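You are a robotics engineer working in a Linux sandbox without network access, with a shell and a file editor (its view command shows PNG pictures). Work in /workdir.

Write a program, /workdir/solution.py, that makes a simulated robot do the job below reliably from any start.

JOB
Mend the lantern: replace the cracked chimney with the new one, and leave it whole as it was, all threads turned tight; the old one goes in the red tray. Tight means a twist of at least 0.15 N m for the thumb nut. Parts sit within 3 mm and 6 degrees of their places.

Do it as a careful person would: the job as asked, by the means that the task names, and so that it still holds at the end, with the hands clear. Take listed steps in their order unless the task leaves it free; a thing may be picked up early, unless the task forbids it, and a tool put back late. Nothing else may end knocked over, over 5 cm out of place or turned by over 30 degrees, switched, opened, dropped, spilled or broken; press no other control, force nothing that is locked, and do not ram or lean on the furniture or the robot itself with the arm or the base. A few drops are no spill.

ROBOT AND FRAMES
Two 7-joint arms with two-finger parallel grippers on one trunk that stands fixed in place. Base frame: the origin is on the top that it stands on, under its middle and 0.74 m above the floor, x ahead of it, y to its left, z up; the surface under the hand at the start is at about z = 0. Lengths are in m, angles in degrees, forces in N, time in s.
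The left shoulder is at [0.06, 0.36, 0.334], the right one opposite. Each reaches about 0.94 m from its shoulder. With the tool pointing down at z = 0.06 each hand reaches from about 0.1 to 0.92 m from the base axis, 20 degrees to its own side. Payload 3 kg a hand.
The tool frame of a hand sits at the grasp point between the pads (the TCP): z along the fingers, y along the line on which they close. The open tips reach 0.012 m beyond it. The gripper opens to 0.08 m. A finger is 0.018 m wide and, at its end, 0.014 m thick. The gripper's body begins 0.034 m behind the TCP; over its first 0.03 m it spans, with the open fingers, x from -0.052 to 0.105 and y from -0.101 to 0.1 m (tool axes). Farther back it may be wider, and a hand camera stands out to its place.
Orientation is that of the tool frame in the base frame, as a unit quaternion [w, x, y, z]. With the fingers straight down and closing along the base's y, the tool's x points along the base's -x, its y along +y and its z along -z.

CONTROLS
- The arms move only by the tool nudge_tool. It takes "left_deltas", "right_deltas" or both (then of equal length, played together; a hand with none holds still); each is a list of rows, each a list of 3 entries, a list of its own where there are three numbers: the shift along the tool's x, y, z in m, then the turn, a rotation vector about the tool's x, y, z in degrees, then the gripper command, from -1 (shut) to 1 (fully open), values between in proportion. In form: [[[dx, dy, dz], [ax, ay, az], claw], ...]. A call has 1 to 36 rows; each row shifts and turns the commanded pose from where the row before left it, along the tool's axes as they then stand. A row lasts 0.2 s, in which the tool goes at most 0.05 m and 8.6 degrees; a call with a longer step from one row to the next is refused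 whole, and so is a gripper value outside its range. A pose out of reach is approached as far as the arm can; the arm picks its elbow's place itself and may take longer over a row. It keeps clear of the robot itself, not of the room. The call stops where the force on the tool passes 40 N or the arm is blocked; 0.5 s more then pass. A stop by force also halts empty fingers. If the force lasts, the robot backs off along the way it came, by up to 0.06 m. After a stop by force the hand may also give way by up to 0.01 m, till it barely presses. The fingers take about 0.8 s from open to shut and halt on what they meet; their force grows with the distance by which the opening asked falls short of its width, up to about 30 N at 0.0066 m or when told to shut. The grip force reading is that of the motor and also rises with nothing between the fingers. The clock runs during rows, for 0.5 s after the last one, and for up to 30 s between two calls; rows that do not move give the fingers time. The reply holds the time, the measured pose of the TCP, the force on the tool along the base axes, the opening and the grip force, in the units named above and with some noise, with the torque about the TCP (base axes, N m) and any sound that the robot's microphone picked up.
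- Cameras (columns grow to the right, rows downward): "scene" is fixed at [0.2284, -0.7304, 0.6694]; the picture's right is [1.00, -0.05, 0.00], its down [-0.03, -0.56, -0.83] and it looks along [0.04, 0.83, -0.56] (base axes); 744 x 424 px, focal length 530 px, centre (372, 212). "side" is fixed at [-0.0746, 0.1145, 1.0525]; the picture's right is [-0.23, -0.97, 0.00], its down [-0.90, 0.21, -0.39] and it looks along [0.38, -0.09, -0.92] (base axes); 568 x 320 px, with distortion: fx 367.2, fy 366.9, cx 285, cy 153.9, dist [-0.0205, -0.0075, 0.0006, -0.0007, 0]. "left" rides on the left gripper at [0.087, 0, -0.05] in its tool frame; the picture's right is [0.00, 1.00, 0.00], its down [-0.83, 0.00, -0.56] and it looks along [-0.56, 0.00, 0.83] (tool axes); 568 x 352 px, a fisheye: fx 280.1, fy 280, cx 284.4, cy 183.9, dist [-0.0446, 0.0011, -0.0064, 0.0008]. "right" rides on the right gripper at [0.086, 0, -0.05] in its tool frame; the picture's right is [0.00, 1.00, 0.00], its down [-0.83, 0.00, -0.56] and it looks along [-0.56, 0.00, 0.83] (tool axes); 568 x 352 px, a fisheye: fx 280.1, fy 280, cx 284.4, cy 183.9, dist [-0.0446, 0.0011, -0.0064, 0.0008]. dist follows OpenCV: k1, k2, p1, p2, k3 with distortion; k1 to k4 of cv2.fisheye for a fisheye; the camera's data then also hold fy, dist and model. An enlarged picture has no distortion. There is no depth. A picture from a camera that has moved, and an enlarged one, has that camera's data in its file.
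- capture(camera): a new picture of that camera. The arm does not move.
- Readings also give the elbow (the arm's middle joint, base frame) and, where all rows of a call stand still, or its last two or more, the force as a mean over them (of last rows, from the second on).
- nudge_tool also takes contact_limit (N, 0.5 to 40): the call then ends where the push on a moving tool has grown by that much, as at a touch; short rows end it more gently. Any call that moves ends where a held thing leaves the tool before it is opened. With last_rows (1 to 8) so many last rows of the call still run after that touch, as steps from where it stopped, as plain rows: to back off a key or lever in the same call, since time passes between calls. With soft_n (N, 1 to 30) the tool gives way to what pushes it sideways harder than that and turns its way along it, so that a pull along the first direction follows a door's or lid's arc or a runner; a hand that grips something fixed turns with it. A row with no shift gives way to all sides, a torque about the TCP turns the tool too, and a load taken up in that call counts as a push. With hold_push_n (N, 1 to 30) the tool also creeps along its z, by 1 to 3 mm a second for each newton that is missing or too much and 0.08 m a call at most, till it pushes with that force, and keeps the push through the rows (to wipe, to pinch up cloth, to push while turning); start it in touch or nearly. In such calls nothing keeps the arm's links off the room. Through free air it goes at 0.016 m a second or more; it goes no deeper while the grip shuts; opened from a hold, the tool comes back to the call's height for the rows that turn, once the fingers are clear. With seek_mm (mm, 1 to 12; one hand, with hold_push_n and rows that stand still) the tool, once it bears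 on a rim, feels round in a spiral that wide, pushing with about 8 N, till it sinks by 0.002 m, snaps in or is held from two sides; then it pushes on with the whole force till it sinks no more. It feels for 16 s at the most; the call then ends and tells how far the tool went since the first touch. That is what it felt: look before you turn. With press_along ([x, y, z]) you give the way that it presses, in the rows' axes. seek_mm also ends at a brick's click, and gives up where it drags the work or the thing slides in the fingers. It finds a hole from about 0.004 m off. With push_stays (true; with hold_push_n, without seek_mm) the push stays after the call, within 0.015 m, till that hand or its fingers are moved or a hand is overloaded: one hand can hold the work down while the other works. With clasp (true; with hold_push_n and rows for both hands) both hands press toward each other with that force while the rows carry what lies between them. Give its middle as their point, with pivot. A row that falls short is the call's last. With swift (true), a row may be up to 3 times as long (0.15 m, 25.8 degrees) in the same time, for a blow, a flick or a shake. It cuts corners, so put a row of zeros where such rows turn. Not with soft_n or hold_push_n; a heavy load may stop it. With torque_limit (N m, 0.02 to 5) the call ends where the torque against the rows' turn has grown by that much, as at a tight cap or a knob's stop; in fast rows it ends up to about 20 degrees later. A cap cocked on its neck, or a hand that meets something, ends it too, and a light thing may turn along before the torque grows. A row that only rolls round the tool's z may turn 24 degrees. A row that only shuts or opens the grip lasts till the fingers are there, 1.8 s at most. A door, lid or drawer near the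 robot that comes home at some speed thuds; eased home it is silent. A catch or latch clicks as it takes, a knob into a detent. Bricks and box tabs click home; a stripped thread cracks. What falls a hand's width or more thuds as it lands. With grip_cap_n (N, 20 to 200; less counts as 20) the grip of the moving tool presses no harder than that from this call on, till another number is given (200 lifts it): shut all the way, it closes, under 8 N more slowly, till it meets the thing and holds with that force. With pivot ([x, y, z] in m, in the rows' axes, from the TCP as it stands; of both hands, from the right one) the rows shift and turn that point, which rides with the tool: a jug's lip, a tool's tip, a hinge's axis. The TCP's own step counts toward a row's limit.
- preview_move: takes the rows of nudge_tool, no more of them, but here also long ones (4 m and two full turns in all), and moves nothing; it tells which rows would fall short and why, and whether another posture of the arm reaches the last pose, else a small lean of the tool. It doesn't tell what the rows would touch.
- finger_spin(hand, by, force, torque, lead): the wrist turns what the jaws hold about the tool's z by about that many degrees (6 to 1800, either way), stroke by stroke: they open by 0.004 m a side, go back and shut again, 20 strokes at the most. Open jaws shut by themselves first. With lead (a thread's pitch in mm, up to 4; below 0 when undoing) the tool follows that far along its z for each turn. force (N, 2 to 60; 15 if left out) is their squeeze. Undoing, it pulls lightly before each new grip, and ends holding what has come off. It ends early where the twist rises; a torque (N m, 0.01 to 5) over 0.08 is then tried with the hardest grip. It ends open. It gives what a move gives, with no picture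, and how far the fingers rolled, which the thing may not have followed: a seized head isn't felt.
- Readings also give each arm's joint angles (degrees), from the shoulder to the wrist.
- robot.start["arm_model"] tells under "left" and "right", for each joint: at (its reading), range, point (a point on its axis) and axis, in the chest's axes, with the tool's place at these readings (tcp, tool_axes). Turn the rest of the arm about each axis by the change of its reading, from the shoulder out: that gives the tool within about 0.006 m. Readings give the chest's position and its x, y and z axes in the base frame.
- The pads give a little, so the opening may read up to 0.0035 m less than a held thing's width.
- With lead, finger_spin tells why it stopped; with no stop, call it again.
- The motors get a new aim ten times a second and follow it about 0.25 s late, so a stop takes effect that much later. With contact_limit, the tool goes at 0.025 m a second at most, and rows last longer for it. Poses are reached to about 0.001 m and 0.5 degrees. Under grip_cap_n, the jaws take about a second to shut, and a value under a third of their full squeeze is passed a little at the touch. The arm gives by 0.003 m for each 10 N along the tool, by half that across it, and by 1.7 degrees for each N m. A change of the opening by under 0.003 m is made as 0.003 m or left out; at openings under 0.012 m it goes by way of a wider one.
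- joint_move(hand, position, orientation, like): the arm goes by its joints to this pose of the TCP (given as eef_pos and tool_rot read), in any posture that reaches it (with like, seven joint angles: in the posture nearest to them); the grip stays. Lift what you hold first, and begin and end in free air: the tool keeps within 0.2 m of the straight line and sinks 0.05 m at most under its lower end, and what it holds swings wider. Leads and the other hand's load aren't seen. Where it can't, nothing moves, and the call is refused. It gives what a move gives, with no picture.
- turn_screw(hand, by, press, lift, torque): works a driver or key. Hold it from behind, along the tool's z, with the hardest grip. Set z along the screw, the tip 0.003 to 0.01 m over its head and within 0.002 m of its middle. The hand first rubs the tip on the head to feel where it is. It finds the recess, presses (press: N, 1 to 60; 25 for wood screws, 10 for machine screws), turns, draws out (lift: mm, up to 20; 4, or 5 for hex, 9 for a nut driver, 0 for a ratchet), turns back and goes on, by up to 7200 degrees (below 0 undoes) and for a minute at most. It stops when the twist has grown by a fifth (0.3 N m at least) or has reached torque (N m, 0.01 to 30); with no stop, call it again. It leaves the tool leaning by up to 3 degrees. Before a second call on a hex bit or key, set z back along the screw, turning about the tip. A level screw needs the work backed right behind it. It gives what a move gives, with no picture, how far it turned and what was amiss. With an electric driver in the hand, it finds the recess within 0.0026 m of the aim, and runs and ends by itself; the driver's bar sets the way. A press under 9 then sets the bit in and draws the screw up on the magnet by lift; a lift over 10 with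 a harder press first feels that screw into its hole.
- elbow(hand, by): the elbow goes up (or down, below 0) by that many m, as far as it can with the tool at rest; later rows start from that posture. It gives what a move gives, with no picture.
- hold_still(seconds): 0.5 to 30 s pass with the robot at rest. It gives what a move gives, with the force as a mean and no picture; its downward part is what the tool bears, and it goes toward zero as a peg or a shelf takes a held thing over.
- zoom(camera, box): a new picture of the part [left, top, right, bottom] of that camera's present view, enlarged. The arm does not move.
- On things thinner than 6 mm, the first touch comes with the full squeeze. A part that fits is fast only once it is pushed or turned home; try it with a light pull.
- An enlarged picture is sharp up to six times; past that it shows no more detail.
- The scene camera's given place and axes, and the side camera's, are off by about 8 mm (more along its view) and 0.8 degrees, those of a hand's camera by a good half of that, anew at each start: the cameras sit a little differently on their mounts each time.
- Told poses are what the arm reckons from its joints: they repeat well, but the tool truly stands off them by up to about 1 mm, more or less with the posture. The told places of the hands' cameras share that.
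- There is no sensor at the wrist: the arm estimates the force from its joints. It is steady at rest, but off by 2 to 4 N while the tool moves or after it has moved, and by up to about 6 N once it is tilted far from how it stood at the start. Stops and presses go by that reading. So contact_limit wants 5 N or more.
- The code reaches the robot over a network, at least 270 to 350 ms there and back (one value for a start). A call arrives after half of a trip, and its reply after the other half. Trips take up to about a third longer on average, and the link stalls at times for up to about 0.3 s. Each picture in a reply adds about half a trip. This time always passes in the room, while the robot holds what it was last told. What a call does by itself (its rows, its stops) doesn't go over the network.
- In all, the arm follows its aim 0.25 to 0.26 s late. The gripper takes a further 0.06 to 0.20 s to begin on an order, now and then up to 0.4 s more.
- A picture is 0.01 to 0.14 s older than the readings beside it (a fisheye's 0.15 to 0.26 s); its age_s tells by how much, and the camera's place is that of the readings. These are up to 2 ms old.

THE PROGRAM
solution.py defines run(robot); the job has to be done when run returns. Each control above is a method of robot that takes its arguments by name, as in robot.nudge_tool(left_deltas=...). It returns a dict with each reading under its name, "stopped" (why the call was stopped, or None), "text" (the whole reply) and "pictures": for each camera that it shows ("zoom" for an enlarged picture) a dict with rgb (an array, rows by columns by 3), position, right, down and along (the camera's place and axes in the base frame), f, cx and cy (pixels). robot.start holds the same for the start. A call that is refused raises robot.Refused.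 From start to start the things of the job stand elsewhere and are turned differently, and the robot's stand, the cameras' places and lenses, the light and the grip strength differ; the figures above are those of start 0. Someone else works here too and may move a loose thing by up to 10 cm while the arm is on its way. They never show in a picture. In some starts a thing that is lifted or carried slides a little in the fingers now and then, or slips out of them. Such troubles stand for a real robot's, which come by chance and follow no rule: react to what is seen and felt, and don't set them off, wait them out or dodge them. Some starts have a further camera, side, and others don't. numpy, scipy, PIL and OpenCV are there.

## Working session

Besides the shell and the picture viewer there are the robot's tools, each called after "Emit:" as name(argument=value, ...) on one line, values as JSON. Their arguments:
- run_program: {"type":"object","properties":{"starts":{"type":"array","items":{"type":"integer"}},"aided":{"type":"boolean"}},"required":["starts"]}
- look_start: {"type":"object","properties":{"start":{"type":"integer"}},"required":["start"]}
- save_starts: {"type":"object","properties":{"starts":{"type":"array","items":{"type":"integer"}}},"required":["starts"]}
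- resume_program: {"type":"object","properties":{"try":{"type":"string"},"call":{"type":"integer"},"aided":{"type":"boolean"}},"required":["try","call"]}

Start 0 reads:
t: 0.0
left_eef_pos: [0.526, 0.2489, 0.3642]
left_tool_rot: [0.001, 0.0, 1.0, 0.0]
left_ft_force: [-0.2, -0.1, -0.1]
left_wrist_torque: [0.0, -0.02, -0.02]
left_finger_gap: 0.08
left_finger_force: 0.1
left_joint angles: [6.2, -13.3, 6.8, 128.4, 1.7, 64.6, 12.0]
left_elbow: [0.0659, 0.35, 0.66]
right_eef_pos: [0.4955, -0.1811, 0.3692]
right_tool_rot: [-0.001, 0.0, 1.0, 0.0]
right_ft_force: [0.2, -0.1, -0.2]
right_wrist_torque: [0.01, 0.01, 0.01]
right_finger_gap: 0.08
right_finger_force: 0.1
right_joint angles: [14.2, -14.9, 7.6, 129.2, 2.1, 65.6, 20.6]
right_elbow: [0.055, -0.3499, 0.6598]
chest position: [0.0001, -0.0001, 0.3339]
chest axes: [[1.0, 0.0, 0.0], [0.0, 1.0, 0.0], [0.0, 0.0, 1.0]]
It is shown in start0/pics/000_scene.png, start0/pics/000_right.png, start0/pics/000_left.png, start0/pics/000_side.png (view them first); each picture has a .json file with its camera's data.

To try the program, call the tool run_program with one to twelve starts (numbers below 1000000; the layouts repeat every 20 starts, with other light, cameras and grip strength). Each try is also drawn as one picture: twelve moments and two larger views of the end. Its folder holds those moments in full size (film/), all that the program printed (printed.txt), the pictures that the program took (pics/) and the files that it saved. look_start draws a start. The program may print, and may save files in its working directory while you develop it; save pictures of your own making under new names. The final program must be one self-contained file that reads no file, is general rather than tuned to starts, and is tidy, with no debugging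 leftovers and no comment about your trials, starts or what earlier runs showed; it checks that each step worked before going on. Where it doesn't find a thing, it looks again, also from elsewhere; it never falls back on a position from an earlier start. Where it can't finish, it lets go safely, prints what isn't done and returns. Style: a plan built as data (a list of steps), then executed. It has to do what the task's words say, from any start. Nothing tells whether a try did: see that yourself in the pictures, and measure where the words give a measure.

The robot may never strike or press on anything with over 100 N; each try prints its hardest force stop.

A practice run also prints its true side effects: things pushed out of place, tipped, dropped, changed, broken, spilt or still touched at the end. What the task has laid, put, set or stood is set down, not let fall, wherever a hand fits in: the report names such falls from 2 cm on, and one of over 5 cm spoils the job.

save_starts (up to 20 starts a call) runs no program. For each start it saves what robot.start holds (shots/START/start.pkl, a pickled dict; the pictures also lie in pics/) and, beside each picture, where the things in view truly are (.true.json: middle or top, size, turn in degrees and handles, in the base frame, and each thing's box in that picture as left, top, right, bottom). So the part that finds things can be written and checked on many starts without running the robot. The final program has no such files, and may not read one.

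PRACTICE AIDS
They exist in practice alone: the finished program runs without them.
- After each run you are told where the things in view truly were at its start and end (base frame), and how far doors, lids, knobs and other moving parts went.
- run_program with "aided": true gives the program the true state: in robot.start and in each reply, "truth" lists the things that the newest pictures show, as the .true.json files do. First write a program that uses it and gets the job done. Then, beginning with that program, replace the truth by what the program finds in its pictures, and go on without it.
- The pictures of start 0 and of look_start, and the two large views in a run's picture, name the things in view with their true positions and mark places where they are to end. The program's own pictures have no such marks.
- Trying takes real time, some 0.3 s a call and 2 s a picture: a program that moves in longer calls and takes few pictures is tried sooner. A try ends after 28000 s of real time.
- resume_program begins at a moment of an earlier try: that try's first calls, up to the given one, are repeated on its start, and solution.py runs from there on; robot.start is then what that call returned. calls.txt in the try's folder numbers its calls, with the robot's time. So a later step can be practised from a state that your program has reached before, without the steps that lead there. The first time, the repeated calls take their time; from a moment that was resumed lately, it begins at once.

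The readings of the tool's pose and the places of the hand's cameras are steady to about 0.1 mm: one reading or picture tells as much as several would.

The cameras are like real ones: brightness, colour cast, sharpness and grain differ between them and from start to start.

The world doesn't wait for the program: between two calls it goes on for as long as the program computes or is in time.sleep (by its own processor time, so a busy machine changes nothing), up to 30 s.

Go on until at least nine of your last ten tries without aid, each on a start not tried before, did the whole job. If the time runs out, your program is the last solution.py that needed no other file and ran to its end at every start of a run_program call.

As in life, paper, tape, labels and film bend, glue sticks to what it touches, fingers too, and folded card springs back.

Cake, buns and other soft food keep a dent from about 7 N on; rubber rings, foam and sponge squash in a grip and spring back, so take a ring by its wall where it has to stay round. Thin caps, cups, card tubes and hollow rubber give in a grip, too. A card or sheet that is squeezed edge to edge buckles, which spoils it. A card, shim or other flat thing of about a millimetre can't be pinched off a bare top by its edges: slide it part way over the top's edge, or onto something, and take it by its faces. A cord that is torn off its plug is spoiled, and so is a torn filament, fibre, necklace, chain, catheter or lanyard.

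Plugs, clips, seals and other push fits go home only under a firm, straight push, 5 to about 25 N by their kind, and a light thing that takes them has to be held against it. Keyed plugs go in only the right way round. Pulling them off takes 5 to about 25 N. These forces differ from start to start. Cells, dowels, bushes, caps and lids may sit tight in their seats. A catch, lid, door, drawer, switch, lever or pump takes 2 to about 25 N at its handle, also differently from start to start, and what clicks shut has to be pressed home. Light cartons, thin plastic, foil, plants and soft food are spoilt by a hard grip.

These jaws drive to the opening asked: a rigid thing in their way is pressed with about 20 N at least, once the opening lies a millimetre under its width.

```bash
cd /workdir; ls -laR . | head -50; cat start0/pics/*.json; nproc; free -g; python3 -c "import cv2, numpy, scipy; print(cv2.__version__, numpy.__version__, scipy.__version__)"; pip list 2>/dev/null
```

```text
.:
total 16
drwxr-xr-x  4 agent agent 4096 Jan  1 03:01 .
drwxr-xr-x 22 root  root  4096 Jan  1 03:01 ..
drwxr-xr-x  2 agent agent 4096 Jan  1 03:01 pics
drwxr-xr-x  3 agent agent 4096 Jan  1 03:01 start0

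./pics:
total 8
drwxr-xr-x 2 agent agent 4096 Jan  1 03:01 .
drwxr-xr-x 4 agent agent 4096 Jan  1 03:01 ..

./start0:
total 12
drwxr-xr-x 3 agent agent 4096 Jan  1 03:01 .
drwxr-xr-x 4 agent agent 4096 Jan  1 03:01 ..
drwxr-xr-x 2 agent agent 4096 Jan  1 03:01 pics

./start0/pics:
total 1316
drwxr-xr-x 2 agent agent   4096 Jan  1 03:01 .
drwxr-xr-x 3 agent agent   4096 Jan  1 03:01 ..
-rw-r--r-- 1 agent agent    271 Jan  1  1970 000_left.json
-rw-r--r-- 1 agent agent 242686 Jan  1  1970 000_left.png
-rw-r--r-- 1 agent agent    273 Jan  1  1970 000_right.json
-rw-r--r-- 1 agent agent 312745 Jan  1  1970 000_right.png
-rw-r--r-- 1 agent agent    199 Jan  1  1970 000_scene.json
-rw-r--r-- 1 agent agent 501009 Jan  1  1970 000_scene.png
-rw-r--r-- 1 agent agent    279 Jan  1  1970 000_side.json
-rw-r--r-- 1 agent agent 256450 Jan  1  1970 000_side.png
{"position": [0.4397, 0.2491, 0.4153], "right": [-0.0008, 1.0, 0.0006], "down": [0.8249, 0.0003, 0.5652], "along": [0.5652, 0.001, -0.8249], "f": 280.1, "cx": 284.4, "cy": 183.9, "fy": 280.0, "dist": [-0.0446, 0.0011, -0.0064, 0.0008], "model": "fisheye", "age_s": 0.172}{"position": [0.4098, -0.1818, 0.4195], "right": [-0.0013, 1.0, 0.0005], "down": [0.8268, 0.0008, 0.5626], "along": [0.5626, 0.0012, -0.8268], "f": 280.1, "cx": 284.4, "cy": 183.9, "fy": 280.0, "dist": [-0.0446, 0.0011, -0.0064, 0.0008], "model": "fisheye", "age_s": 0.235}{"position": [0.2284, -0.7304, 0.6694], "right": [0.9986, -0.0533, 0.0], "down": [-0.0299, -0.5594, -0.8283], "along": [0.0442, 0.8272, -0.5602], "f": 530.2, "cx": 372.0, "cy": 212.0, "age_s": 0.027}{"position": [-0.0746, 0.1145, 1.0525], "right": [-0.2283, -0.9736, 0.0], "down": [-0.8967, 0.2102, -0.3896], "along": [0.3793, -0.0889, -0.921], "f": 367.2, "cx": 285.0, "cy": 153.9, "fy": 366.9, "dist":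 [-0.0205, -0.0075, 0.0006, -0.0007, 0], "model": "radial", "age_s": 0.026}2
               total        used        free      shared  buff/cache   available
Mem:               3           0           3           0           0           3
Swap:              0           0           0
4.12.0 2.3.5 1.16.1
```

View /workdir/start0/pics/000_scene.png

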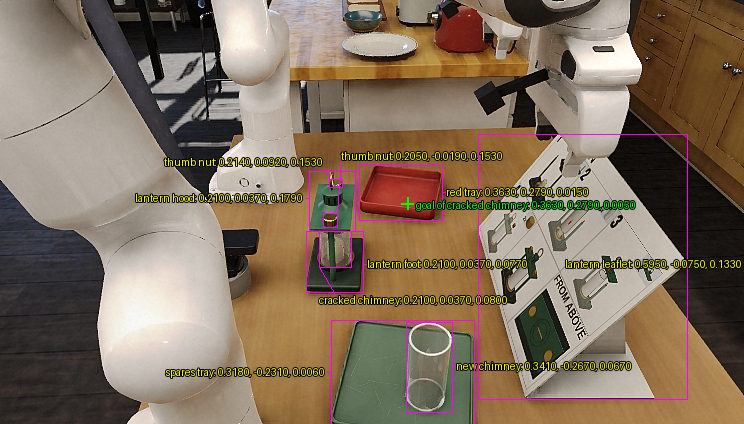

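View /workdir/start0/pics/000_right.png

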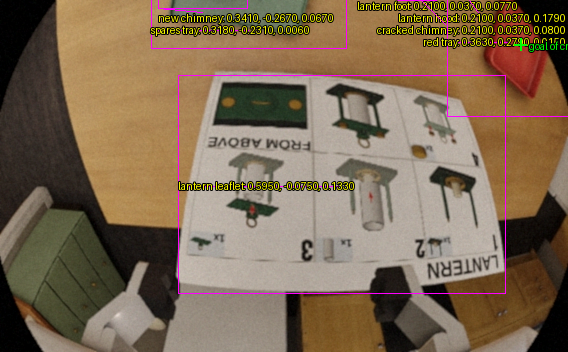

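View /workdir/start0/pics/000_left.png

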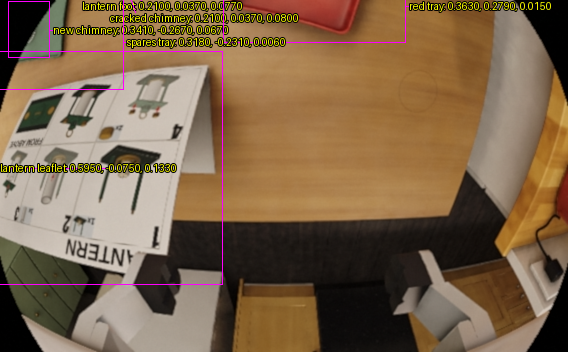

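View /workdir/start0/pics/000_side.png

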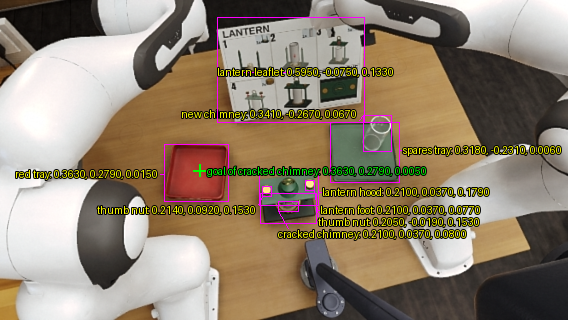

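Emit:
save_starts(starts=[0,1,2,3,4,5,6,7,8,9,10,11,12,13,14,15,16,17,18,19])

```text
shots/0: start.pkl, pics/000_scene.true.json, pics/000_right.true.json, pics/000_left.true.json, pics/000_side.true.json
shots/1: start.pkl, pics/000_scene.true.json, pics/000_right.true.json, pics/000_left.true.json, pics/000_side.true.json
shots/2: start.pkl, pics/000_scene.true.json, pics/000_right.true.json, pics/000_left.true.json, pics/000_side.true.json
shots/3: start.pkl, pics/000_scene.true.json, pics/000_right.true.json, pics/000_left.true.json, pics/000_side.true.json
shots/4: start.pkl, pics/000_scene.true.json, pics/000_right.true.json, pics/000_left.true.json, pics/000_side.true.json
shots/5: start.pkl, pics/000_scene.true.json, pics/000_right.true.json, pics/000_left.true.json, pics/000_side.true.json
shots/6: start.pkl, pics/000_scene.true.json, pics/000_right.true.json, pics/000_left.true.json, pics/000_side.true.json
shots/7: start.pkl, pics/000_scene.true.json, pics/000_right.true.json, pics/000_left.true.json, pics/000_side.true.json
shots/8: start.pkl, pics/000_scene.true.json, pics/000_right.true.json, pics/000_left.true.json, pics/000_side.true.json
shots/9: start.pkl, pics/000_scene.true.json, pics/000_right.true.json, pics/000_left.true.json, pics/000_side.true.json
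shots/10: start.pkl, pics/000_scene.true.json, pics/000_right.true.json, pics/000_left.true.json, pics/000_side.true.json
shots/11: start.pkl, pics/000_scene.true.json, pics/000_right.true.json, pics/000_left.true.json, pics/000_side.true.json
shots/12: start.pkl, pics/000_scene.true.json, pics/000_right.true.json, pics/000_left.true.json, pics/000_side.true.json
shots/13: start.pkl, pics/000_scene.true.json, pics/000_right.true.json, pics/000_left.true.json, pics/000_side.true.json
shots/14: start.pkl, pics/000_scene.true.json, pics/000_right.true.json, pics/000_left.true.json, pics/000_side.true.json
shots/15: start.pkl, pics/000_scene.true.json, pics/000_right.true.json, pics/000_left.true.json, pics/000_side.true.json
shots/16: start.pkl, pics/000_scene.true.json, pics/000_right.true.json, pics/000_left.true.json, pics/000_side.true.json
shots/17: start.pkl, pics/000_scene.true.json, pics/000_right.true.json, pics/000_left.true.json, pics/000_side.true.json
shots/18: start.pkl, pics/000_scene.true.json, pics/000_right.true.json, pics/000_left.true.json, pics/000_side.true.json
shots/19: start.pkl, pics/000_scene.true.json, pics/000_right.true.json, pics/000_left.true.json, pics/000_side.true.json
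```

```bash
cd /workdir; ls -R shots/0; cat shots/0/pics/000_scene.true.json; python3 -c "
import pickle
d=pickle.load(open('shots/0/start.pkl','rb'))
for k,v in d.items():
    if k=='pictures':
        for c,p in v.items(): print(c,{a:(b if a!='rgb' else b.shape) for a,b in p.items()})
    else: print(k,':',v)
"
```

```text
shots/0:
pics
start.pkl

shots/0/pics:
000_left.json
000_left.png
000_left.true.json
000_right.json
000_right.png
000_right.true.json
000_scene.json
000_scene.png
000_scene.true.json
000_side.json
000_side.png
000_side.true.json
{"time_s": 0.0, "things": [{"name": "lantern foot", "centre": [0.21, 0.037, 0.077], "size": [0.15, 0.1, 0.153], "yaw": -95.0, "tilt": 0, "foot_top_z": [0.0, 0.153], "box": [306, 231, 363, 292]}, {"name": "new chimney", "centre": [0.341, -0.267, 0.067], "size": [0.058, 0.057, 0.123], "yaw": -102.0, "tilt": 0, "foot_top_z": [0.005, 0.128], "box": [406, 322, 452, 412]}, {"name": "lantern hood", "centre": [0.21, 0.037, 0.179], "size": [0.144, 0.07, 0.074], "yaw": -95.0, "tilt": 0, "foot_top_z": [0.142, 0.216], "box": [309, 171, 355, 231]}, {"name": "thumb nut", "centre": [0.214, 0.092, 0.153], "size": [0.024, 0.024, 0.014], "yaw": -95.0, "tilt": 0, "foot_top_z": [0.146, 0.16], "box": [329, 179, 342, 187]}, {"name": "thumb nut", "centre": [0.205, -0.019, 0.153], "size": [0.024, 0.024, 0.014], "yaw": -95.0, "tilt": 0, "foot_top_z": [0.146, 0.16], "box": [323, 213, 337, 227]}, {"name": "cracked chimney", "centre": [0.21, 0.037, 0.08], "size": [0.058, 0.057, 0.123], "yaw": -95.0, "tilt": 0, "foot_top_z": [0.018, 0.141], "box": [319, 231, 351, 267]}, {"name": "red tray", "top": [0.363, 0.279, 0.005], "size": [0.156, 0.156], "yaw": -105.0}, {"name": "lantern leaflet", "centre": [0.595, -0.075, 0.133], "size": [0.42, 0.193, 0.265], "yaw":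 -93.0, "tilt": 0, "foot_top_z": [0.0, 0.265], "box": [478, 134, 687, 399]}, {"name": "red tray", "centre": [0.363, 0.279, 0.015], "size": [0.17, 0.17, 0.03], "yaw": -105.0, "tilt": 0, "foot_top_z": [0.0, 0.03], "box": [359, 165, 442, 220]}, {"name": "spares tray", "centre": [0.318, -0.231, 0.006], "size": [0.2, 0.2, 0.011], "yaw": -102.0, "tilt": 0, "foot_top_z": [0.0, 0.011], "box": [331, 320, 474, 424]}]}stopped : None
text : t: 0.0
left_eef_pos: [0.526, 0.2489, 0.3642]
left_tool_rot: [0.001, 0.0, 1.0, 0.0]
left_ft_force: [-0.2, -0.1, -0.1]
left_wrist_torque: [0.0, -0.02, -0.02]
left_finger_gap: 0.08
left_finger_force: 0.1
left_joint angles: [6.2, -13.3, 6.8, 128.4, 1.7, 64.6, 12.0]
left_elbow: [0.0659, 0.35, 0.66]
right_eef_pos: [0.4955, -0.1811, 0.3692]
right_tool_rot: [-0.001, 0.0, 1.0, 0.0]
right_ft_force: [0.2, -0.1, -0.2]
right_wrist_torque: [0.01, 0.01, 0.01]
right_finger_gap: 0.08
right_finger_force: 0.1
right_joint angles: [14.2, -14.9, 7.6, 129.2, 2.1, 65.6, 20.6]
right_elbow: [0.055, -0.3499, 0.6598]
chest position: [0.0001, -0.0001, 0.3339]
chest axes: [[1.0, 0.0, 0.0], [0.0, 1.0, 0.0], [0.0, 0.0, 1.0]]
t : 0.0
left_eef_pos : [0.526, 0.2489, 0.3642]
left_tool_rot : [0.001, 0.0, 1.0, 0.0]
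left_ft_force : [-0.2, -0.1, -0.1]
left_wrist_torque : [0.0, -0.02, -0.02]
left_finger_gap : 0.08
left_finger_force : 0.1
left_joint angles : [6.2, -13.3, 6.8, 128.4, 1.7, 64.6, 12.0]
left_elbow : [0.0659, 0.35, 0.66]
right_eef_pos : [0.4955, -0.1811, 0.3692]
right_tool_rot : [-0.001, 0.0, 1.0, 0.0]
right_ft_force : [0.2, -0.1, -0.2]
right_wrist_torque : [0.01, 0.01, 0.01]
right_finger_gap : 0.08
right_finger_force : 0.1
right_joint angles : [14.2, -14.9, 7.6, 129.2, 2.1, 65.6, 20.6]
right_elbow : [0.055, -0.3499, 0.6598]
chest position : [0.0001, -0.0001, 0.3339]
chest axes : [[1.0, 0.0, 0.0], [0.0, 1.0, 0.0], [0.0, 0.0, 1.0]]
scene {'position': array([ 0.2284, -0.7304,  0.6694]), 'right': array([ 0.9986, -0.0533,  0.    ]), 'down': array([-0.0299, -0.5594, -0.8283]), 'along': array([ 0.0442,  0.8272, -0.5602]), 'f': 530.2, 'cx': 372.0, 'cy': 212.0, 'age_s': 0.027, 'rgb': (424, 744, 3)}
right {'position': array([ 0.4098, -0.1818,  0.4195]), 'right': array([-1.3e-03,  1.0e+00,  5.0e-04]), 'down': array([8.268e-01, 8.000e-04, 5.626e-01]), 'along': array([ 0.5626,  0.0012, -0.8268]), 'f': 280.1, 'cx': 284.4, 'cy': 183.9, 'fy': 280.0, 'dist': array([-0.0446,  0.0011, -0.0064,  0.0008]), 'model': 'fisheye', 'age_s': 0.235, 'rgb': (352, 568, 3)}
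left {'position': array([0.4397, 0.2491, 0.4153]), 'right': array([-8.e-04,  1.e+00,  6.e-04]), 'down': array([8.249e-01, 3.000e-04, 5.652e-01]), 'along': array([ 0.5652,  0.001 , -0.8249]), 'f': 280.1, 'cx': 284.4, 'cy': 183.9, 'fy': 280.0, 'dist': array([-0.0446,  0.0011, -0.0064,  0.0008]), 'model': 'fisheye', 'age_s': 0.172, 'rgb': (352, 568, 3)}
side {'position': array([-0.0746,  0.1145,  1.0525]), 'right': array([-0.2283, -0.9736,  0.    ]), 'down': array([-0.8967,  0.2102, -0.3896]), 'along': array([ 0.3793, -0.0889, -0.921 ]), 'f': 367.2, 'cx': 285.0, 'cy': 153.9, 'fy': 366.9, 'dist': array([-0.0205, -0.0075,  0.0006, -0.0007,  0.    ]), 'model': 'radial', 'age_s': 0.026, 'rgb': (320, 568, 3)}
arm_model : {'left': {'at': [6.21, -13.25, 6.76, 128.43, 1.66, 64.63, 12.04], 'range': [[-164.0, 164.0], [-99.0, 99.0], [-164.0, 164.0], [6.0, 174.0], [-164.0, 164.0], [-33.0, 179.0], [-209.0, 119.0]], 'point': [[0.06, 0.36, 0.0], [0.06, 0.36, 0.0], [-0.012, 0.3678, 0.3076], [0.0662, 0.3496, 0.3264], [0.4397, 0.2673, 0.2371], [0.4397, 0.2673, 0.2371], [0.526, 0.2489, 0.1303]], 'axis': [[0.0, 0.0, -1.0], [0.1082, 0.9941, 0.0], [0.2279, -0.0248, -0.9734], [0.2213, 0.9748, 0.027], [-0.8844, 0.1889, 0.4267], [0.2092, 0.9779, 0.0007], [-0.0019, -0.0003, 1.0]], 'slides': [False, False, False, False, False, False, False], 'tcp': [0.5262, 0.2489, 0.0303], 'tool_axes': [[-1.0, 0.0006, -0.0019], [0.0006, 1.0, 0.0003], [0.0019, 0.0003, -1.0]]}, 'right': {'at': [14.17, -14.86, 7.55, 129.25, 2.14, 65.56, 20.59], 'range': [[-164.0, 164.0], [-99.0, 99.0], [-164.0, 164.0], [6.0, 174.0], [-164.0, 164.0], [-33.0, 179.0], [-209.0, 119.0]], 'point': [[0.06, -0.36, 0.0], [0.06, -0.36, 0.0], [-0.0186, -0.3798, 0.3055], [0.0554, -0.35, 0.3264], [0.4134, -0.2122, 0.2423], [0.4134, -0.2122, 0.2423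], [0.4957, -0.1812, 0.1352]], 'axis': [[0.0, 0.0, 1.0], [-0.2448, 0.9696, 0.0], [-0.2487, -0.0628, 0.9665], [-0.3659, 0.9301, -0.0337], [0.8519, 0.3201, -0.4146], [-0.3516, 0.9362, 0.0003], [-0.001, 0.0, -1.0]], 'slides': [False, False, False, False, False, False, False], 'tcp': [0.4956, -0.1812, 0.0352], 'tool_axes': [[-1.0, 0.0, 0.001], [0.0, 1.0, 0.0], [-0.001, 0.0, -1.0]]}}
```

```bash
cd /workdir; cat > tab.py <<'E'
import json,pickle,glob,sys
for s in range(20):
    th={}
    import os
    for f in sorted(glob.glob(f'shots/{s}/pics/*.true.json')):
        for t in json.load(open(f))['things']:
            if 'centre' in t: th[(t['name'],tuple(t['centre']))]=t
    d=pickle.load(open(f'shots/{s}/start.pkl','rb'))
    print('==',s,list(d['pictures']),d['left_eef_pos'],d['right_eef_pos'],d['chest position'], d['arm_model']['left']['point'][0])
    for k,t in sorted(th.items()): print('   ',t['name'].ljust(16),t['centre'],t['size'],t['yaw'],t['tilt'],t['foot_top_z'])
E
python3 tab.py
```

```text
== 0 ['scene', 'right', 'left', 'side'] [0.526, 0.2489, 0.3642] [0.4955, -0.1811, 0.3692] [0.0001, -0.0001, 0.3339] [0.06, 0.36, 0.0]
    cracked chimney  [0.21, 0.037, 0.08] [0.058, 0.057, 0.123] -95.0 0 [0.018, 0.141]
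    lantern foot     [0.21, 0.037, 0.077] [0.15, 0.1, 0.153] -95.0 0 [0.0, 0.153]
    lantern hood     [0.21, 0.037, 0.179] [0.144, 0.07, 0.074] -95.0 0 [0.142, 0.216]
    lantern leaflet  [0.595, -0.075, 0.133] [0.42, 0.193, 0.265] -93.0 0 [0.0, 0.265]
    new chimney      [0.341, -0.267, 0.067] [0.058, 0.057, 0.123] -102.0 0 [0.005, 0.128]
    red tray         [0.363, 0.279, 0.015] [0.17, 0.17, 0.03] -105.0 0 [0.0, 0.03]
    spares tray      [0.318, -0.231, 0.006] [0.2, 0.2, 0.011] -102.0 0 [0.0, 0.011]
    thumb nut        [0.205, -0.019, 0.153] [0.024, 0.024, 0.014] -95.0 0 [0.146, 0.16]
    thumb nut        [0.214, 0.092, 0.153] [0.024, 0.024, 0.014] -95.0 0 [0.146, 0.16]
== 1 ['scene', 'right', 'left', 'side'] [0.5283, 0.2655, 0.3638] [0.6292, -0.2235, 0.393] [0.0001, -0.0, 0.3343] [0.06, 0.36, 0.0]
    cracked chimney  [0.403, 0.014, 0.08] [0.058, 0.057, 0.123] 72.0 0 [0.018, 0.141]
    lantern foot     [0.403, 0.014, 0.077] [0.15, 0.1, 0.153] 72.0 0 [0.0, 0.153]
    lantern hood     [0.403, 0.014, 0.179] [0.144, 0.07, 0.074] 72.0 0 [0.142, 0.216]
    new chimney      [0.4, 0.274, 0.067] [0.058, 0.057, 0.123] 94.0 0 [0.005, 0.128]
    red tray         [0.415, -0.243, 0.015] [0.17, 0.17, 0.03] 91.0 0 [0.0, 0.03]
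    spares tray      [0.432, 0.247, 0.006] [0.2, 0.2, 0.011] 94.0 0 [0.0, 0.011]
    thumb nut        [0.385, -0.039, 0.153] [0.024, 0.024, 0.014] 72.0 0 [0.146, 0.16]
    thumb nut        [0.42, 0.067, 0.153] [0.024, 0.024, 0.014] 72.0 0 [0.146, 0.16]
== 2 ['scene', 'right', 'left', 'side'] [0.5768, 0.1094, 0.3209] [0.5588, -0.4102, 0.3845] [0.0, -0.0002, 0.3339] [0.06, 0.36, 0.0]
    cracked chimney  [0.575, -0.105, 0.08] [0.058, 0.057, 0.123] 58.0 0 [0.018, 0.141]
    lantern foot     [0.575, -0.105, 0.077] [0.15, 0.1, 0.153] 58.0 0 [0.0, 0.153]
    lantern hood     [0.575, -0.105, 0.179] [0.144, 0.07, 0.074] 58.0 0 [0.142, 0.216]
    new chimney      [0.396, 0.235, 0.067] [0.058, 0.057, 0.123] 79.0 0 [0.005, 0.128]
    red tray         [0.385, -0.3, 0.015] [0.17, 0.17, 0.03] 87.0 0 [0.0, 0.03]
    spares tray      [0.42, 0.2, 0.006] [0.2, 0.2, 0.011] 79.0 0 [0.0, 0.011]
    thumb nut        [0.545, -0.152, 0.153] [0.024, 0.024, 0.014] 58.0 0 [0.146, 0.16]
    thumb nut        [0.605, -0.058, 0.153] [0.024, 0.024, 0.014] 58.0 0 [0.146, 0.16]
== 3 ['scene', 'right', 'left', 'side'] [0.4773, 0.2619, 0.3292] [0.5089, -0.1824, 0.3949] [0.0, 0.0001, 0.334] [0.06, 0.36, 0.0]
    cracked chimney  [0.329, 0.024, 0.08] [0.058, 0.057, 0.123] -88.0 0 [0.018, 0.141]
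    lantern foot     [0.329, 0.024, 0.077] [0.15, 0.1, 0.153] -88.0 0 [0.0, 0.153]
    lantern hood     [0.329, 0.024, 0.179] [0.144, 0.07, 0.074] -88.0 0 [0.142, 0.216]
    lantern leaflet  [0.609, -0.003, 0.133] [0.42, 0.193, 0.265] -76.0 0 [0.0, 0.265]
    new chimney      [0.362, -0.263, 0.067] [0.058, 0.057, 0.123] -97.0 0 [0.005, 0.128]
    red tray         [0.31, 0.281, 0.015] [0.17, 0.17, 0.03] -70.0 0 [0.0, 0.03]
    spares tray      [0.335, -0.23, 0.006] [0.2, 0.2, 0.011] -97.0 0 [0.0, 0.011]
    thumb nut        [0.327, 0.08, 0.153] [0.024, 0.024, 0.014] -88.0 0 [0.146, 0.16]
    thumb nut        [0.331, -0.032, 0.153] [0.024, 0.024, 0.014] -88.0 0 [0.146, 0.16]
== 4 ['scene', 'right', 'left', 'side'] [0.4574, 0.3, 0.4247] [0.6284, -0.2211, 0.4014] [-0.0001, -0.0001, 0.3339] [0.06, 0.36, 0.0]
    cracked chimney  [0.308, 0.038, 0.08] [0.058, 0.057, 0.123] -119.0 0 [0.018, 0.141]
    lantern foot     [0.308, 0.038, 0.077] [0.15, 0.1, 0.153] -119.0 0 [0.0, 0.153]
    lantern hood     [0.308, 0.038, 0.179] [0.144, 0.07, 0.074] -119.0 0 [0.142, 0.216]
    lantern leaflet  [0.529, 0.047, 0.133] [0.42, 0.193, 0.265] -82.0 0 [0.0, 0.265]
    new chimney      [0.308, -0.207, 0.067] [0.058, 0.057, 0.123] -92.0 0 [0.005, 0.128]
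    thumb nut        [0.281, -0.011, 0.153] [0.024, 0.024, 0.014] -119.0 0 [0.146, 0.16]
    thumb nut        [0.335, 0.087, 0.153] [0.024, 0.024, 0.014] -119.0 0 [0.146, 0.16]
== 5 ['scene', 'right', 'left', 'side'] [0.4676, 0.3953, 0.4244] [0.6015, -0.1319, 0.3384] [0.0001, -0.0, 0.3342] [0.06, 0.36, 0.0]
    cracked chimney  [0.471, 0.141, 0.08] [0.058, 0.057, 0.123] 162.0 0 [0.018, 0.141]
    lantern foot     [0.471, 0.141, 0.077] [0.15, 0.1, 0.153] 162.0 0 [0.0, 0.153]
    lantern hood     [0.471, 0.141, 0.179] [0.144, 0.07, 0.074] 162.0 0 [0.142, 0.216]
    lantern leaflet  [0.383, -0.244, 0.133] [0.42, 0.193, 0.265] -166.0 0 [0.0, 0.265]
    new chimney      [0.172, -0.012, 0.067] [0.058, 0.057, 0.123] -180.0 0 [0.005, 0.128]
    red tray         [0.727, 0.001, 0.015] [0.17, 0.17, 0.03] -173.0 0 [0.0, 0.03]
    thumb nut        [0.417, 0.159, 0.153] [0.024, 0.024, 0.014] 162.0 0 [0.146, 0.16]
    thumb nut        [0.524, 0.124, 0.153] [0.024, 0.024, 0.014] 162.0 0 [0.146, 0.16]
== 6 ['scene', 'right', 'left', 'side'] [0.5445, 0.4266, 0.3439] [0.5647, -0.1252, 0.3326] [0.0002, -0.0001, 0.3339] [0.06, 0.36, 0.0]
    cracked chimney  [0.499, 0.107, 0.08] [0.058, 0.057, 0.123] 156.0 0 [0.018, 0.141]
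    lantern foot     [0.499, 0.107, 0.077] [0.15, 0.1, 0.153] 156.0 0 [0.0, 0.153]
    lantern hood     [0.499, 0.107, 0.179] [0.144, 0.07, 0.074] 156.0 0 [0.142, 0.216]
    lantern leaflet  [0.491, -0.239, 0.133] [0.42, 0.193, 0.265] 174.0 0 [0.0, 0.265]
    new chimney      [0.212, 0.004, 0.067] [0.058, 0.057, 0.123] -157.0 0 [0.005, 0.128]
    red tray         [0.716, 0.038, 0.015] [0.17, 0.17, 0.03] -156.0 0 [0.0, 0.03]
    thumb nut        [0.448, 0.13, 0.153] [0.024, 0.024, 0.014] 156.0 0 [0.146, 0.16]
    thumb nut        [0.551, 0.085, 0.153] [0.024, 0.024, 0.014] 156.0 0 [0.146, 0.16]
== 7 ['scene', 'right', 'left', 'side'] [0.538, 0.2754, 0.3627] [0.6452, -0.1759, 0.3919] [0.0, 0.0, 0.334] [0.06, 0.36, 0.0]
    cracked chimney  [0.181, 0.045, 0.08] [0.058, 0.057, 0.123] -89.0 0 [0.018, 0.141]
    lantern foot     [0.181, 0.045, 0.077] [0.15, 0.1, 0.153] -89.0 0 [0.0, 0.153]
    lantern hood     [0.181, 0.045, 0.179] [0.144, 0.07, 0.074] -89.0 0 [0.142, 0.216]
    lantern leaflet  [0.591, -0.017, 0.133] [0.42, 0.193, 0.265] -86.0 0 [0.0, 0.265]
    new chimney      [0.326, -0.31, 0.067] [0.058, 0.057, 0.123] -105.0 0 [0.005, 0.128]
    red tray         [0.323, 0.298, 0.015] [0.17, 0.17, 0.03] -68.0 0 [0.0, 0.03]
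    thumb nut        [0.18, 0.101, 0.153] [0.024, 0.024, 0.014] -89.0 0 [0.146, 0.16]
    thumb nut        [0.182, -0.011, 0.153] [0.024, 0.024, 0.014] -89.0 0 [0.146, 0.16]
== 8 ['scene', 'right', 'left', 'side'] [0.5726, 0.3238, 0.3616] [0.604, -0.1323, 0.4101] [0.0, -0.0001, 0.3339] [0.06, 0.36, 0.0]
    blender plug     [0.733, 0.72, 0.28] [0.036, 0.04, 0.043] -90.0 90 [0.26, 0.3]
    cracked chimney  [0.246, 0.053, 0.08] [0.058, 0.057, 0.123] -105.0 0 [0.018, 0.141]
    lantern foot     [0.246, 0.053, 0.077] [0.15, 0.1, 0.153] -105.0 0 [0.0, 0.153]
    lantern hood     [0.246, 0.053, 0.179] [0.144, 0.07, 0.074] -105.0 0 [0.142, 0.216]
    lantern leaflet  [0.599, -0.026, 0.133] [0.42, 0.193, 0.265] -96.0 0 [0.0, 0.265]
    new chimney      [0.342, -0.269, 0.067] [0.058, 0.057, 0.123] -105.0 0 [0.005, 0.128]
    red tray         [0.343, 0.265, 0.015] [0.17, 0.17, 0.03] -94.0 0 [0.0, 0.03]
    thumb nut        [0.232, -0.001, 0.153] [0.024, 0.024, 0.014] -105.0 0 [0.146, 0.16]
    thumb nut        [0.26, 0.107, 0.153] [0.024, 0.024, 0.014] -105.0 0 [0.146, 0.16]
== 9 ['scene', 'right', 'left', 'side'] [0.4629, 0.2905, 0.4045] [0.6065, -0.2464, 0.3907] [-0.0002, -0.0001, 0.334] [0.06, 0.36, 0.0]
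    cracked chimney  [0.274, 0.017, 0.08] [0.058, 0.057, 0.123] -82.0 0 [0.018, 0.141]
    lantern foot     [0.274, 0.017, 0.077] [0.15, 0.1, 0.153] -82.0 0 [0.0, 0.153]
    lantern hood     [0.274, 0.017, 0.179] [0.144, 0.07, 0.074] -82.0 0 [0.142, 0.216]
    lantern leaflet  [0.582, 0.096, 0.133] [0.42, 0.193, 0.265] -95.0 0 [0.0, 0.265]
    new chimney      [0.343, -0.227, 0.067] [0.058, 0.057, 0.123] -74.0 0 [0.005, 0.128]
    red tray         [0.349, 0.271, 0.015] [0.17, 0.17, 0.03] -95.0 0 [0.0, 0.03]
    thumb nut        [0.265, 0.073, 0.153] [0.024, 0.024, 0.014] -82.0 0 [0.146, 0.16]
    thumb nut        [0.282, -0.038, 0.153] [0.024, 0.024, 0.014] -82.0 0 [0.146, 0.16]
== 10 ['scene', 'right', 'left', 'side'] [0.5231, 0.1785, 0.3528] [0.5419, -0.1913, 0.3971] [-0.0001, -0.0001, 0.3339] [0.06, 0.36, 0.0]
    cracked chimney  [0.285, 0.014, 0.08] [0.058, 0.057, 0.123] -114.0 0 [0.018, 0.141]
    lantern foot     [0.285, 0.014, 0.077] [0.15, 0.1, 0.153] -114.0 0 [0.0, 0.153]
    lantern hood     [0.285, 0.014, 0.179] [0.144, 0.07, 0.074] -114.0 0 [0.142, 0.216]
    lantern leaflet  [0.586, 0.022, 0.133] [0.42, 0.193, 0.265] -85.0 0 [0.0, 0.265]
    new chimney      [0.347, -0.29, 0.067] [0.058, 0.057, 0.123] -70.0 0 [0.005, 0.128]
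    red tray         [0.309, 0.248, 0.015] [0.17, 0.17, 0.03] -82.0 0 [0.0, 0.03]
    thumb nut        [0.262, -0.037, 0.153] [0.024, 0.024, 0.014] -114.0 0 [0.146, 0.16]
    thumb nut        [0.308, 0.065, 0.153] [0.024, 0.024, 0.014] -114.0 0 [0.146, 0.16]
== 11 ['scene', 'right', 'left', 'side'] [0.5946, 0.206, 0.3773] [0.5391, -0.2264, 0.3538] [-0.0001, 0.0001, 0.334] [0.06, 0.36, 0.0]
    cracked chimney  [0.251, -0.019, 0.08] [0.058, 0.057, 0.123] -43.0 0 [0.018, 0.141]
    lantern foot     [0.251, -0.019, 0.077] [0.15, 0.1, 0.153] -43.0 0 [0.0, 0.153]
    lantern hood     [0.251, -0.019, 0.179] [0.144, 0.07, 0.074] -43.0 0 [0.142, 0.216]
    lantern leaflet  [0.607, -0.017, 0.133] [0.42, 0.193, 0.265] -87.0 0 [0.0, 0.265]
    new chimney      [0.355, -0.307, 0.067] [0.058, 0.057, 0.123] -98.0 0 [0.005, 0.128]
    spares tray      [0.33, -0.273, 0.006] [0.2, 0.2, 0.011] -98.0 0 [0.0, 0.011]
    thumb nut        [0.21, 0.019, 0.153] [0.024, 0.024, 0.014] -43.0 0 [0.146, 0.16]
    thumb nut        [0.292, -0.057, 0.153] [0.024, 0.024, 0.014] -43.0 0 [0.146, 0.16]
== 12 ['scene', 'right', 'left', 'side'] [0.5183, 0.1229, 0.3713] [0.4971, -0.2963, 0.3997] [-0.0001, 0.0002, 0.334] [0.06, 0.36, 0.0]
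    cracked chimney  [0.505, -0.111, 0.08] [0.058, 0.057, 0.123] 71.0 0 [0.018, 0.141]
    lantern foot     [0.505, -0.111, 0.077] [0.15, 0.1, 0.153] 71.0 0 [0.0, 0.153]
    lantern hood     [0.505, -0.111, 0.179] [0.144, 0.07, 0.074] 71.0 0 [0.142, 0.216]
    new chimney      [0.411, 0.19, 0.067] [0.058, 0.057, 0.123] 97.0 0 [0.005, 0.128]
    red tray         [0.378, -0.378, 0.015] [0.17, 0.17, 0.03] 105.0 0 [0.0, 0.03]
    spares tray      [0.445, 0.164, 0.006] [0.2, 0.2, 0.011] 97.0 0 [0.0, 0.011]
    thumb nut        [0.487, -0.164, 0.153] [0.024, 0.024, 0.014] 71.0 0 [0.146, 0.16]
    thumb nut        [0.524, -0.058, 0.153] [0.024, 0.024, 0.014] 71.0 0 [0.146, 0.16]
== 13 ['scene', 'right', 'left', 'side'] [0.5051, 0.3766, 0.3904] [0.6428, -0.1153, 0.3962] [-0.0, 0.0001, 0.334] [0.06, 0.36, 0.0]
    cracked chimney  [0.456, 0.123, 0.08] [0.058, 0.057, 0.123] 156.0 0 [0.018, 0.141]
    lantern foot     [0.456, 0.123, 0.077] [0.15, 0.1, 0.153] 156.0 0 [0.0, 0.153]
    lantern hood     [0.456, 0.123, 0.179] [0.144, 0.07, 0.074] 156.0 0 [0.142, 0.216]
    lantern leaflet  [0.373, -0.242, 0.133] [0.42, 0.193, 0.265] -169.0 0 [0.0, 0.265]
    new chimney      [0.171, -0.008, 0.067] [0.058, 0.057, 0.123] -178.0 0 [0.005, 0.128]
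    red tray         [0.73, -0.022, 0.015] [0.17, 0.17, 0.03] 179.0 0 [0.0, 0.03]
    thumb nut        [0.405, 0.146, 0.153] [0.024, 0.024, 0.014] 156.0 0 [0.146, 0.16]
    thumb nut        [0.507, 0.1, 0.153] [0.024, 0.024, 0.014] 156.0 0 [0.146, 0.16]
== 14 ['scene', 'right', 'left', 'side'] [0.4927, 0.2881, 0.3512] [0.4812, -0.0617, 0.3975] [0.0, 0.0, 0.3341] [0.06, 0.36, 0.0]
    cracked chimney  [0.459, 0.113, 0.08] [0.058, 0.057, 0.123] 146.0 0 [0.018, 0.141]
    lantern foot     [0.459, 0.113, 0.077] [0.15, 0.1, 0.153] 146.0 0 [0.0, 0.153]
    lantern hood     [0.459, 0.113, 0.179] [0.144, 0.07, 0.074] 146.0 0 [0.142, 0.216]
    lantern leaflet  [0.38, -0.245, 0.133] [0.42, 0.193, 0.265] 177.0 0 [0.0, 0.265]
    new chimney      [0.195, -0.018, 0.067] [0.058, 0.057, 0.123] -173.0 0 [0.005, 0.128]
    thumb nut        [0.412, 0.144, 0.153] [0.024, 0.024, 0.014] 146.0 0 [0.146, 0.16]
    thumb nut        [0.505, 0.081, 0.153] [0.024, 0.024, 0.014] 146.0 0 [0.146, 0.16]
== 15 ['scene', 'right', 'left', 'side'] [0.6507, 0.1591, 0.3384] [0.4826, -0.2237, 0.3649] [-0.0, 0.0002, 0.3338] [0.06, 0.36, 0.0]
    cracked chimney  [0.507, -0.029, 0.08] [0.058, 0.057, 0.123] 56.0 0 [0.018, 0.141]
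    lantern foot     [0.507, -0.029, 0.077] [0.15, 0.1, 0.153] 56.0 0 [0.0, 0.153]
    lantern hood     [0.507, -0.029, 0.179] [0.144, 0.07, 0.074] 56.0 0 [0.142, 0.216]
    new chimney      [0.406, 0.222, 0.067] [0.058, 0.057, 0.123] 83.0 0 [0.005, 0.128]
    red tray         [0.423, -0.334, 0.015] [0.17, 0.17, 0.03] 107.0 0 [0.0, 0.03]
    spares tray      [0.432, 0.189, 0.006] [0.2, 0.2, 0.011] 83.0 0 [0.0, 0.011]
    thumb nut        [0.475, -0.075, 0.153] [0.024, 0.024, 0.014] 56.0 0 [0.146, 0.16]
    thumb nut        [0.538, 0.018, 0.153] [0.024, 0.024, 0.014] 56.0 0 [0.146, 0.16]
== 16 ['scene', 'right', 'left', 'side'] [0.4506, 0.2891, 0.3801] [0.5101, -0.0962, 0.381] [0.0001, 0.0001, 0.334] [0.06, 0.36, 0.0]
    cracked chimney  [0.209, 0.04, 0.08] [0.058, 0.057, 0.123] -76.0 0 [0.018, 0.141]
    lantern foot     [0.209, 0.04, 0.077] [0.15, 0.1, 0.153] -76.0 0 [0.0, 0.153]
    lantern hood     [0.209, 0.04, 0.179] [0.144, 0.07, 0.074] -76.0 0 [0.142, 0.216]
    lantern leaflet  [0.595, -0.07, 0.133] [0.42, 0.193, 0.265] -86.0 0 [0.0, 0.265]
    new chimney      [0.35, -0.26, 0.067] [0.058, 0.057, 0.123] -79.0 0 [0.005, 0.128]
    red tray         [0.329, 0.277, 0.015] [0.17, 0.17, 0.03] -81.0 0 [0.0, 0.03]
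    spares tray      [0.315, -0.236, 0.006] [0.2, 0.2, 0.011] -79.0 0 [0.0, 0.011]
    thumb nut        [0.196, 0.094, 0.153] [0.024, 0.024, 0.014] -76.0 0 [0.146, 0.16]
    thumb nut        [0.222, -0.015, 0.153] [0.024, 0.024, 0.014] -76.0 0 [0.146, 0.16]
== 17 ['scene', 'right', 'left', 'side'] [0.4827, 0.1867, 0.3707] [0.609, -0.2297, 0.4111] [0.0002, 0.0001, 0.3339] [0.06, 0.36, 0.0]
    cracked chimney  [0.579, 0.01, 0.08] [0.058, 0.057, 0.123] 114.0 0 [0.018, 0.141]
    lantern foot     [0.579, 0.01, 0.077] [0.15, 0.1, 0.153] 114.0 0 [0.0, 0.153]
    lantern hood     [0.579, 0.01, 0.179] [0.144, 0.07, 0.074] 114.0 0 [0.142, 0.216]
    new chimney      [0.419, 0.319, 0.067] [0.058, 0.057, 0.123] 76.0 0 [0.005, 0.128]
    red tray         [0.432, -0.233, 0.015] [0.17, 0.17, 0.03] 115.0 0 [0.0, 0.03]
    spares tray      [0.441, 0.283, 0.006] [0.2, 0.2, 0.011] 76.0 0 [0.0, 0.011]
    thumb nut        [0.557, 0.061, 0.153] [0.024, 0.024, 0.014] 114.0 0 [0.146, 0.16]
    thumb nut        [0.602, -0.041, 0.153] [0.024, 0.024, 0.014] 114.0 0 [0.146, 0.16]
== 18 ['scene', 'right', 'left', 'side'] [0.5281, 0.1432, 0.4156] [0.4538, -0.2646, 0.4215] [-0.0001, -0.0, 0.3341] [0.06, 0.36, 0.0]
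    cracked chimney  [0.442, -0.095, 0.08] [0.058, 0.057, 0.123] 89.0 0 [0.018, 0.141]
    lantern foot     [0.442, -0.095, 0.077] [0.15, 0.1, 0.153] 89.0 0 [0.0, 0.153]
    lantern hood     [0.442, -0.095, 0.179] [0.144, 0.07, 0.074] 89.0 0 [0.142, 0.216]
    new chimney      [0.416, 0.23, 0.067] [0.058, 0.057, 0.123] 76.0 0 [0.005, 0.128]
    red tray         [0.341, -0.318, 0.015] [0.17, 0.17, 0.03] 82.0 0 [0.0, 0.03]
    spares tray      [0.438, 0.194, 0.006] [0.2, 0.2, 0.011] 76.0 0 [0.0, 0.011]
    thumb nut        [0.441, -0.151, 0.153] [0.024, 0.024, 0.014] 89.0 0 [0.146, 0.16]
    thumb nut        [0.443, -0.039, 0.153] [0.024, 0.024, 0.014] 89.0 0 [0.146, 0.16]
== 19 ['scene', 'right', 'left', 'side'] [0.6646, 0.1403, 0.3717] [0.4942, -0.3192, 0.3495] [-0.0, -0.0, 0.3339] [0.06, 0.36, 0.0]
    cracked chimney  [0.512, -0.117, 0.08] [0.058, 0.057, 0.123] 119.0 0 [0.018, 0.141]
    lantern foot     [0.512, -0.117, 0.077] [0.15, 0.1, 0.153] 119.0 0 [0.0, 0.153]
    lantern hood     [0.512, -0.117, 0.179] [0.144, 0.07, 0.074] 119.0 0 [0.142, 0.216]
    new chimney      [0.412, 0.122, 0.067] [0.058, 0.057, 0.123] 90.0 0 [0.005, 0.128]
    red tray         [0.436, -0.351, 0.015] [0.17, 0.17, 0.03] 101.0 0 [0.0, 0.03]
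    spares tray      [0.442, 0.092, 0.006] [0.2, 0.2, 0.011] 90.0 0 [0.0, 0.011]
    thumb nut        [0.485, -0.068, 0.153] [0.024, 0.024, 0.014] 119.0 0 [0.146, 0.16]
    thumb nut        [0.539, -0.166, 0.153] [0.024, 0.024, 0.014] 119.0 0 [0.146, 0.16]
```

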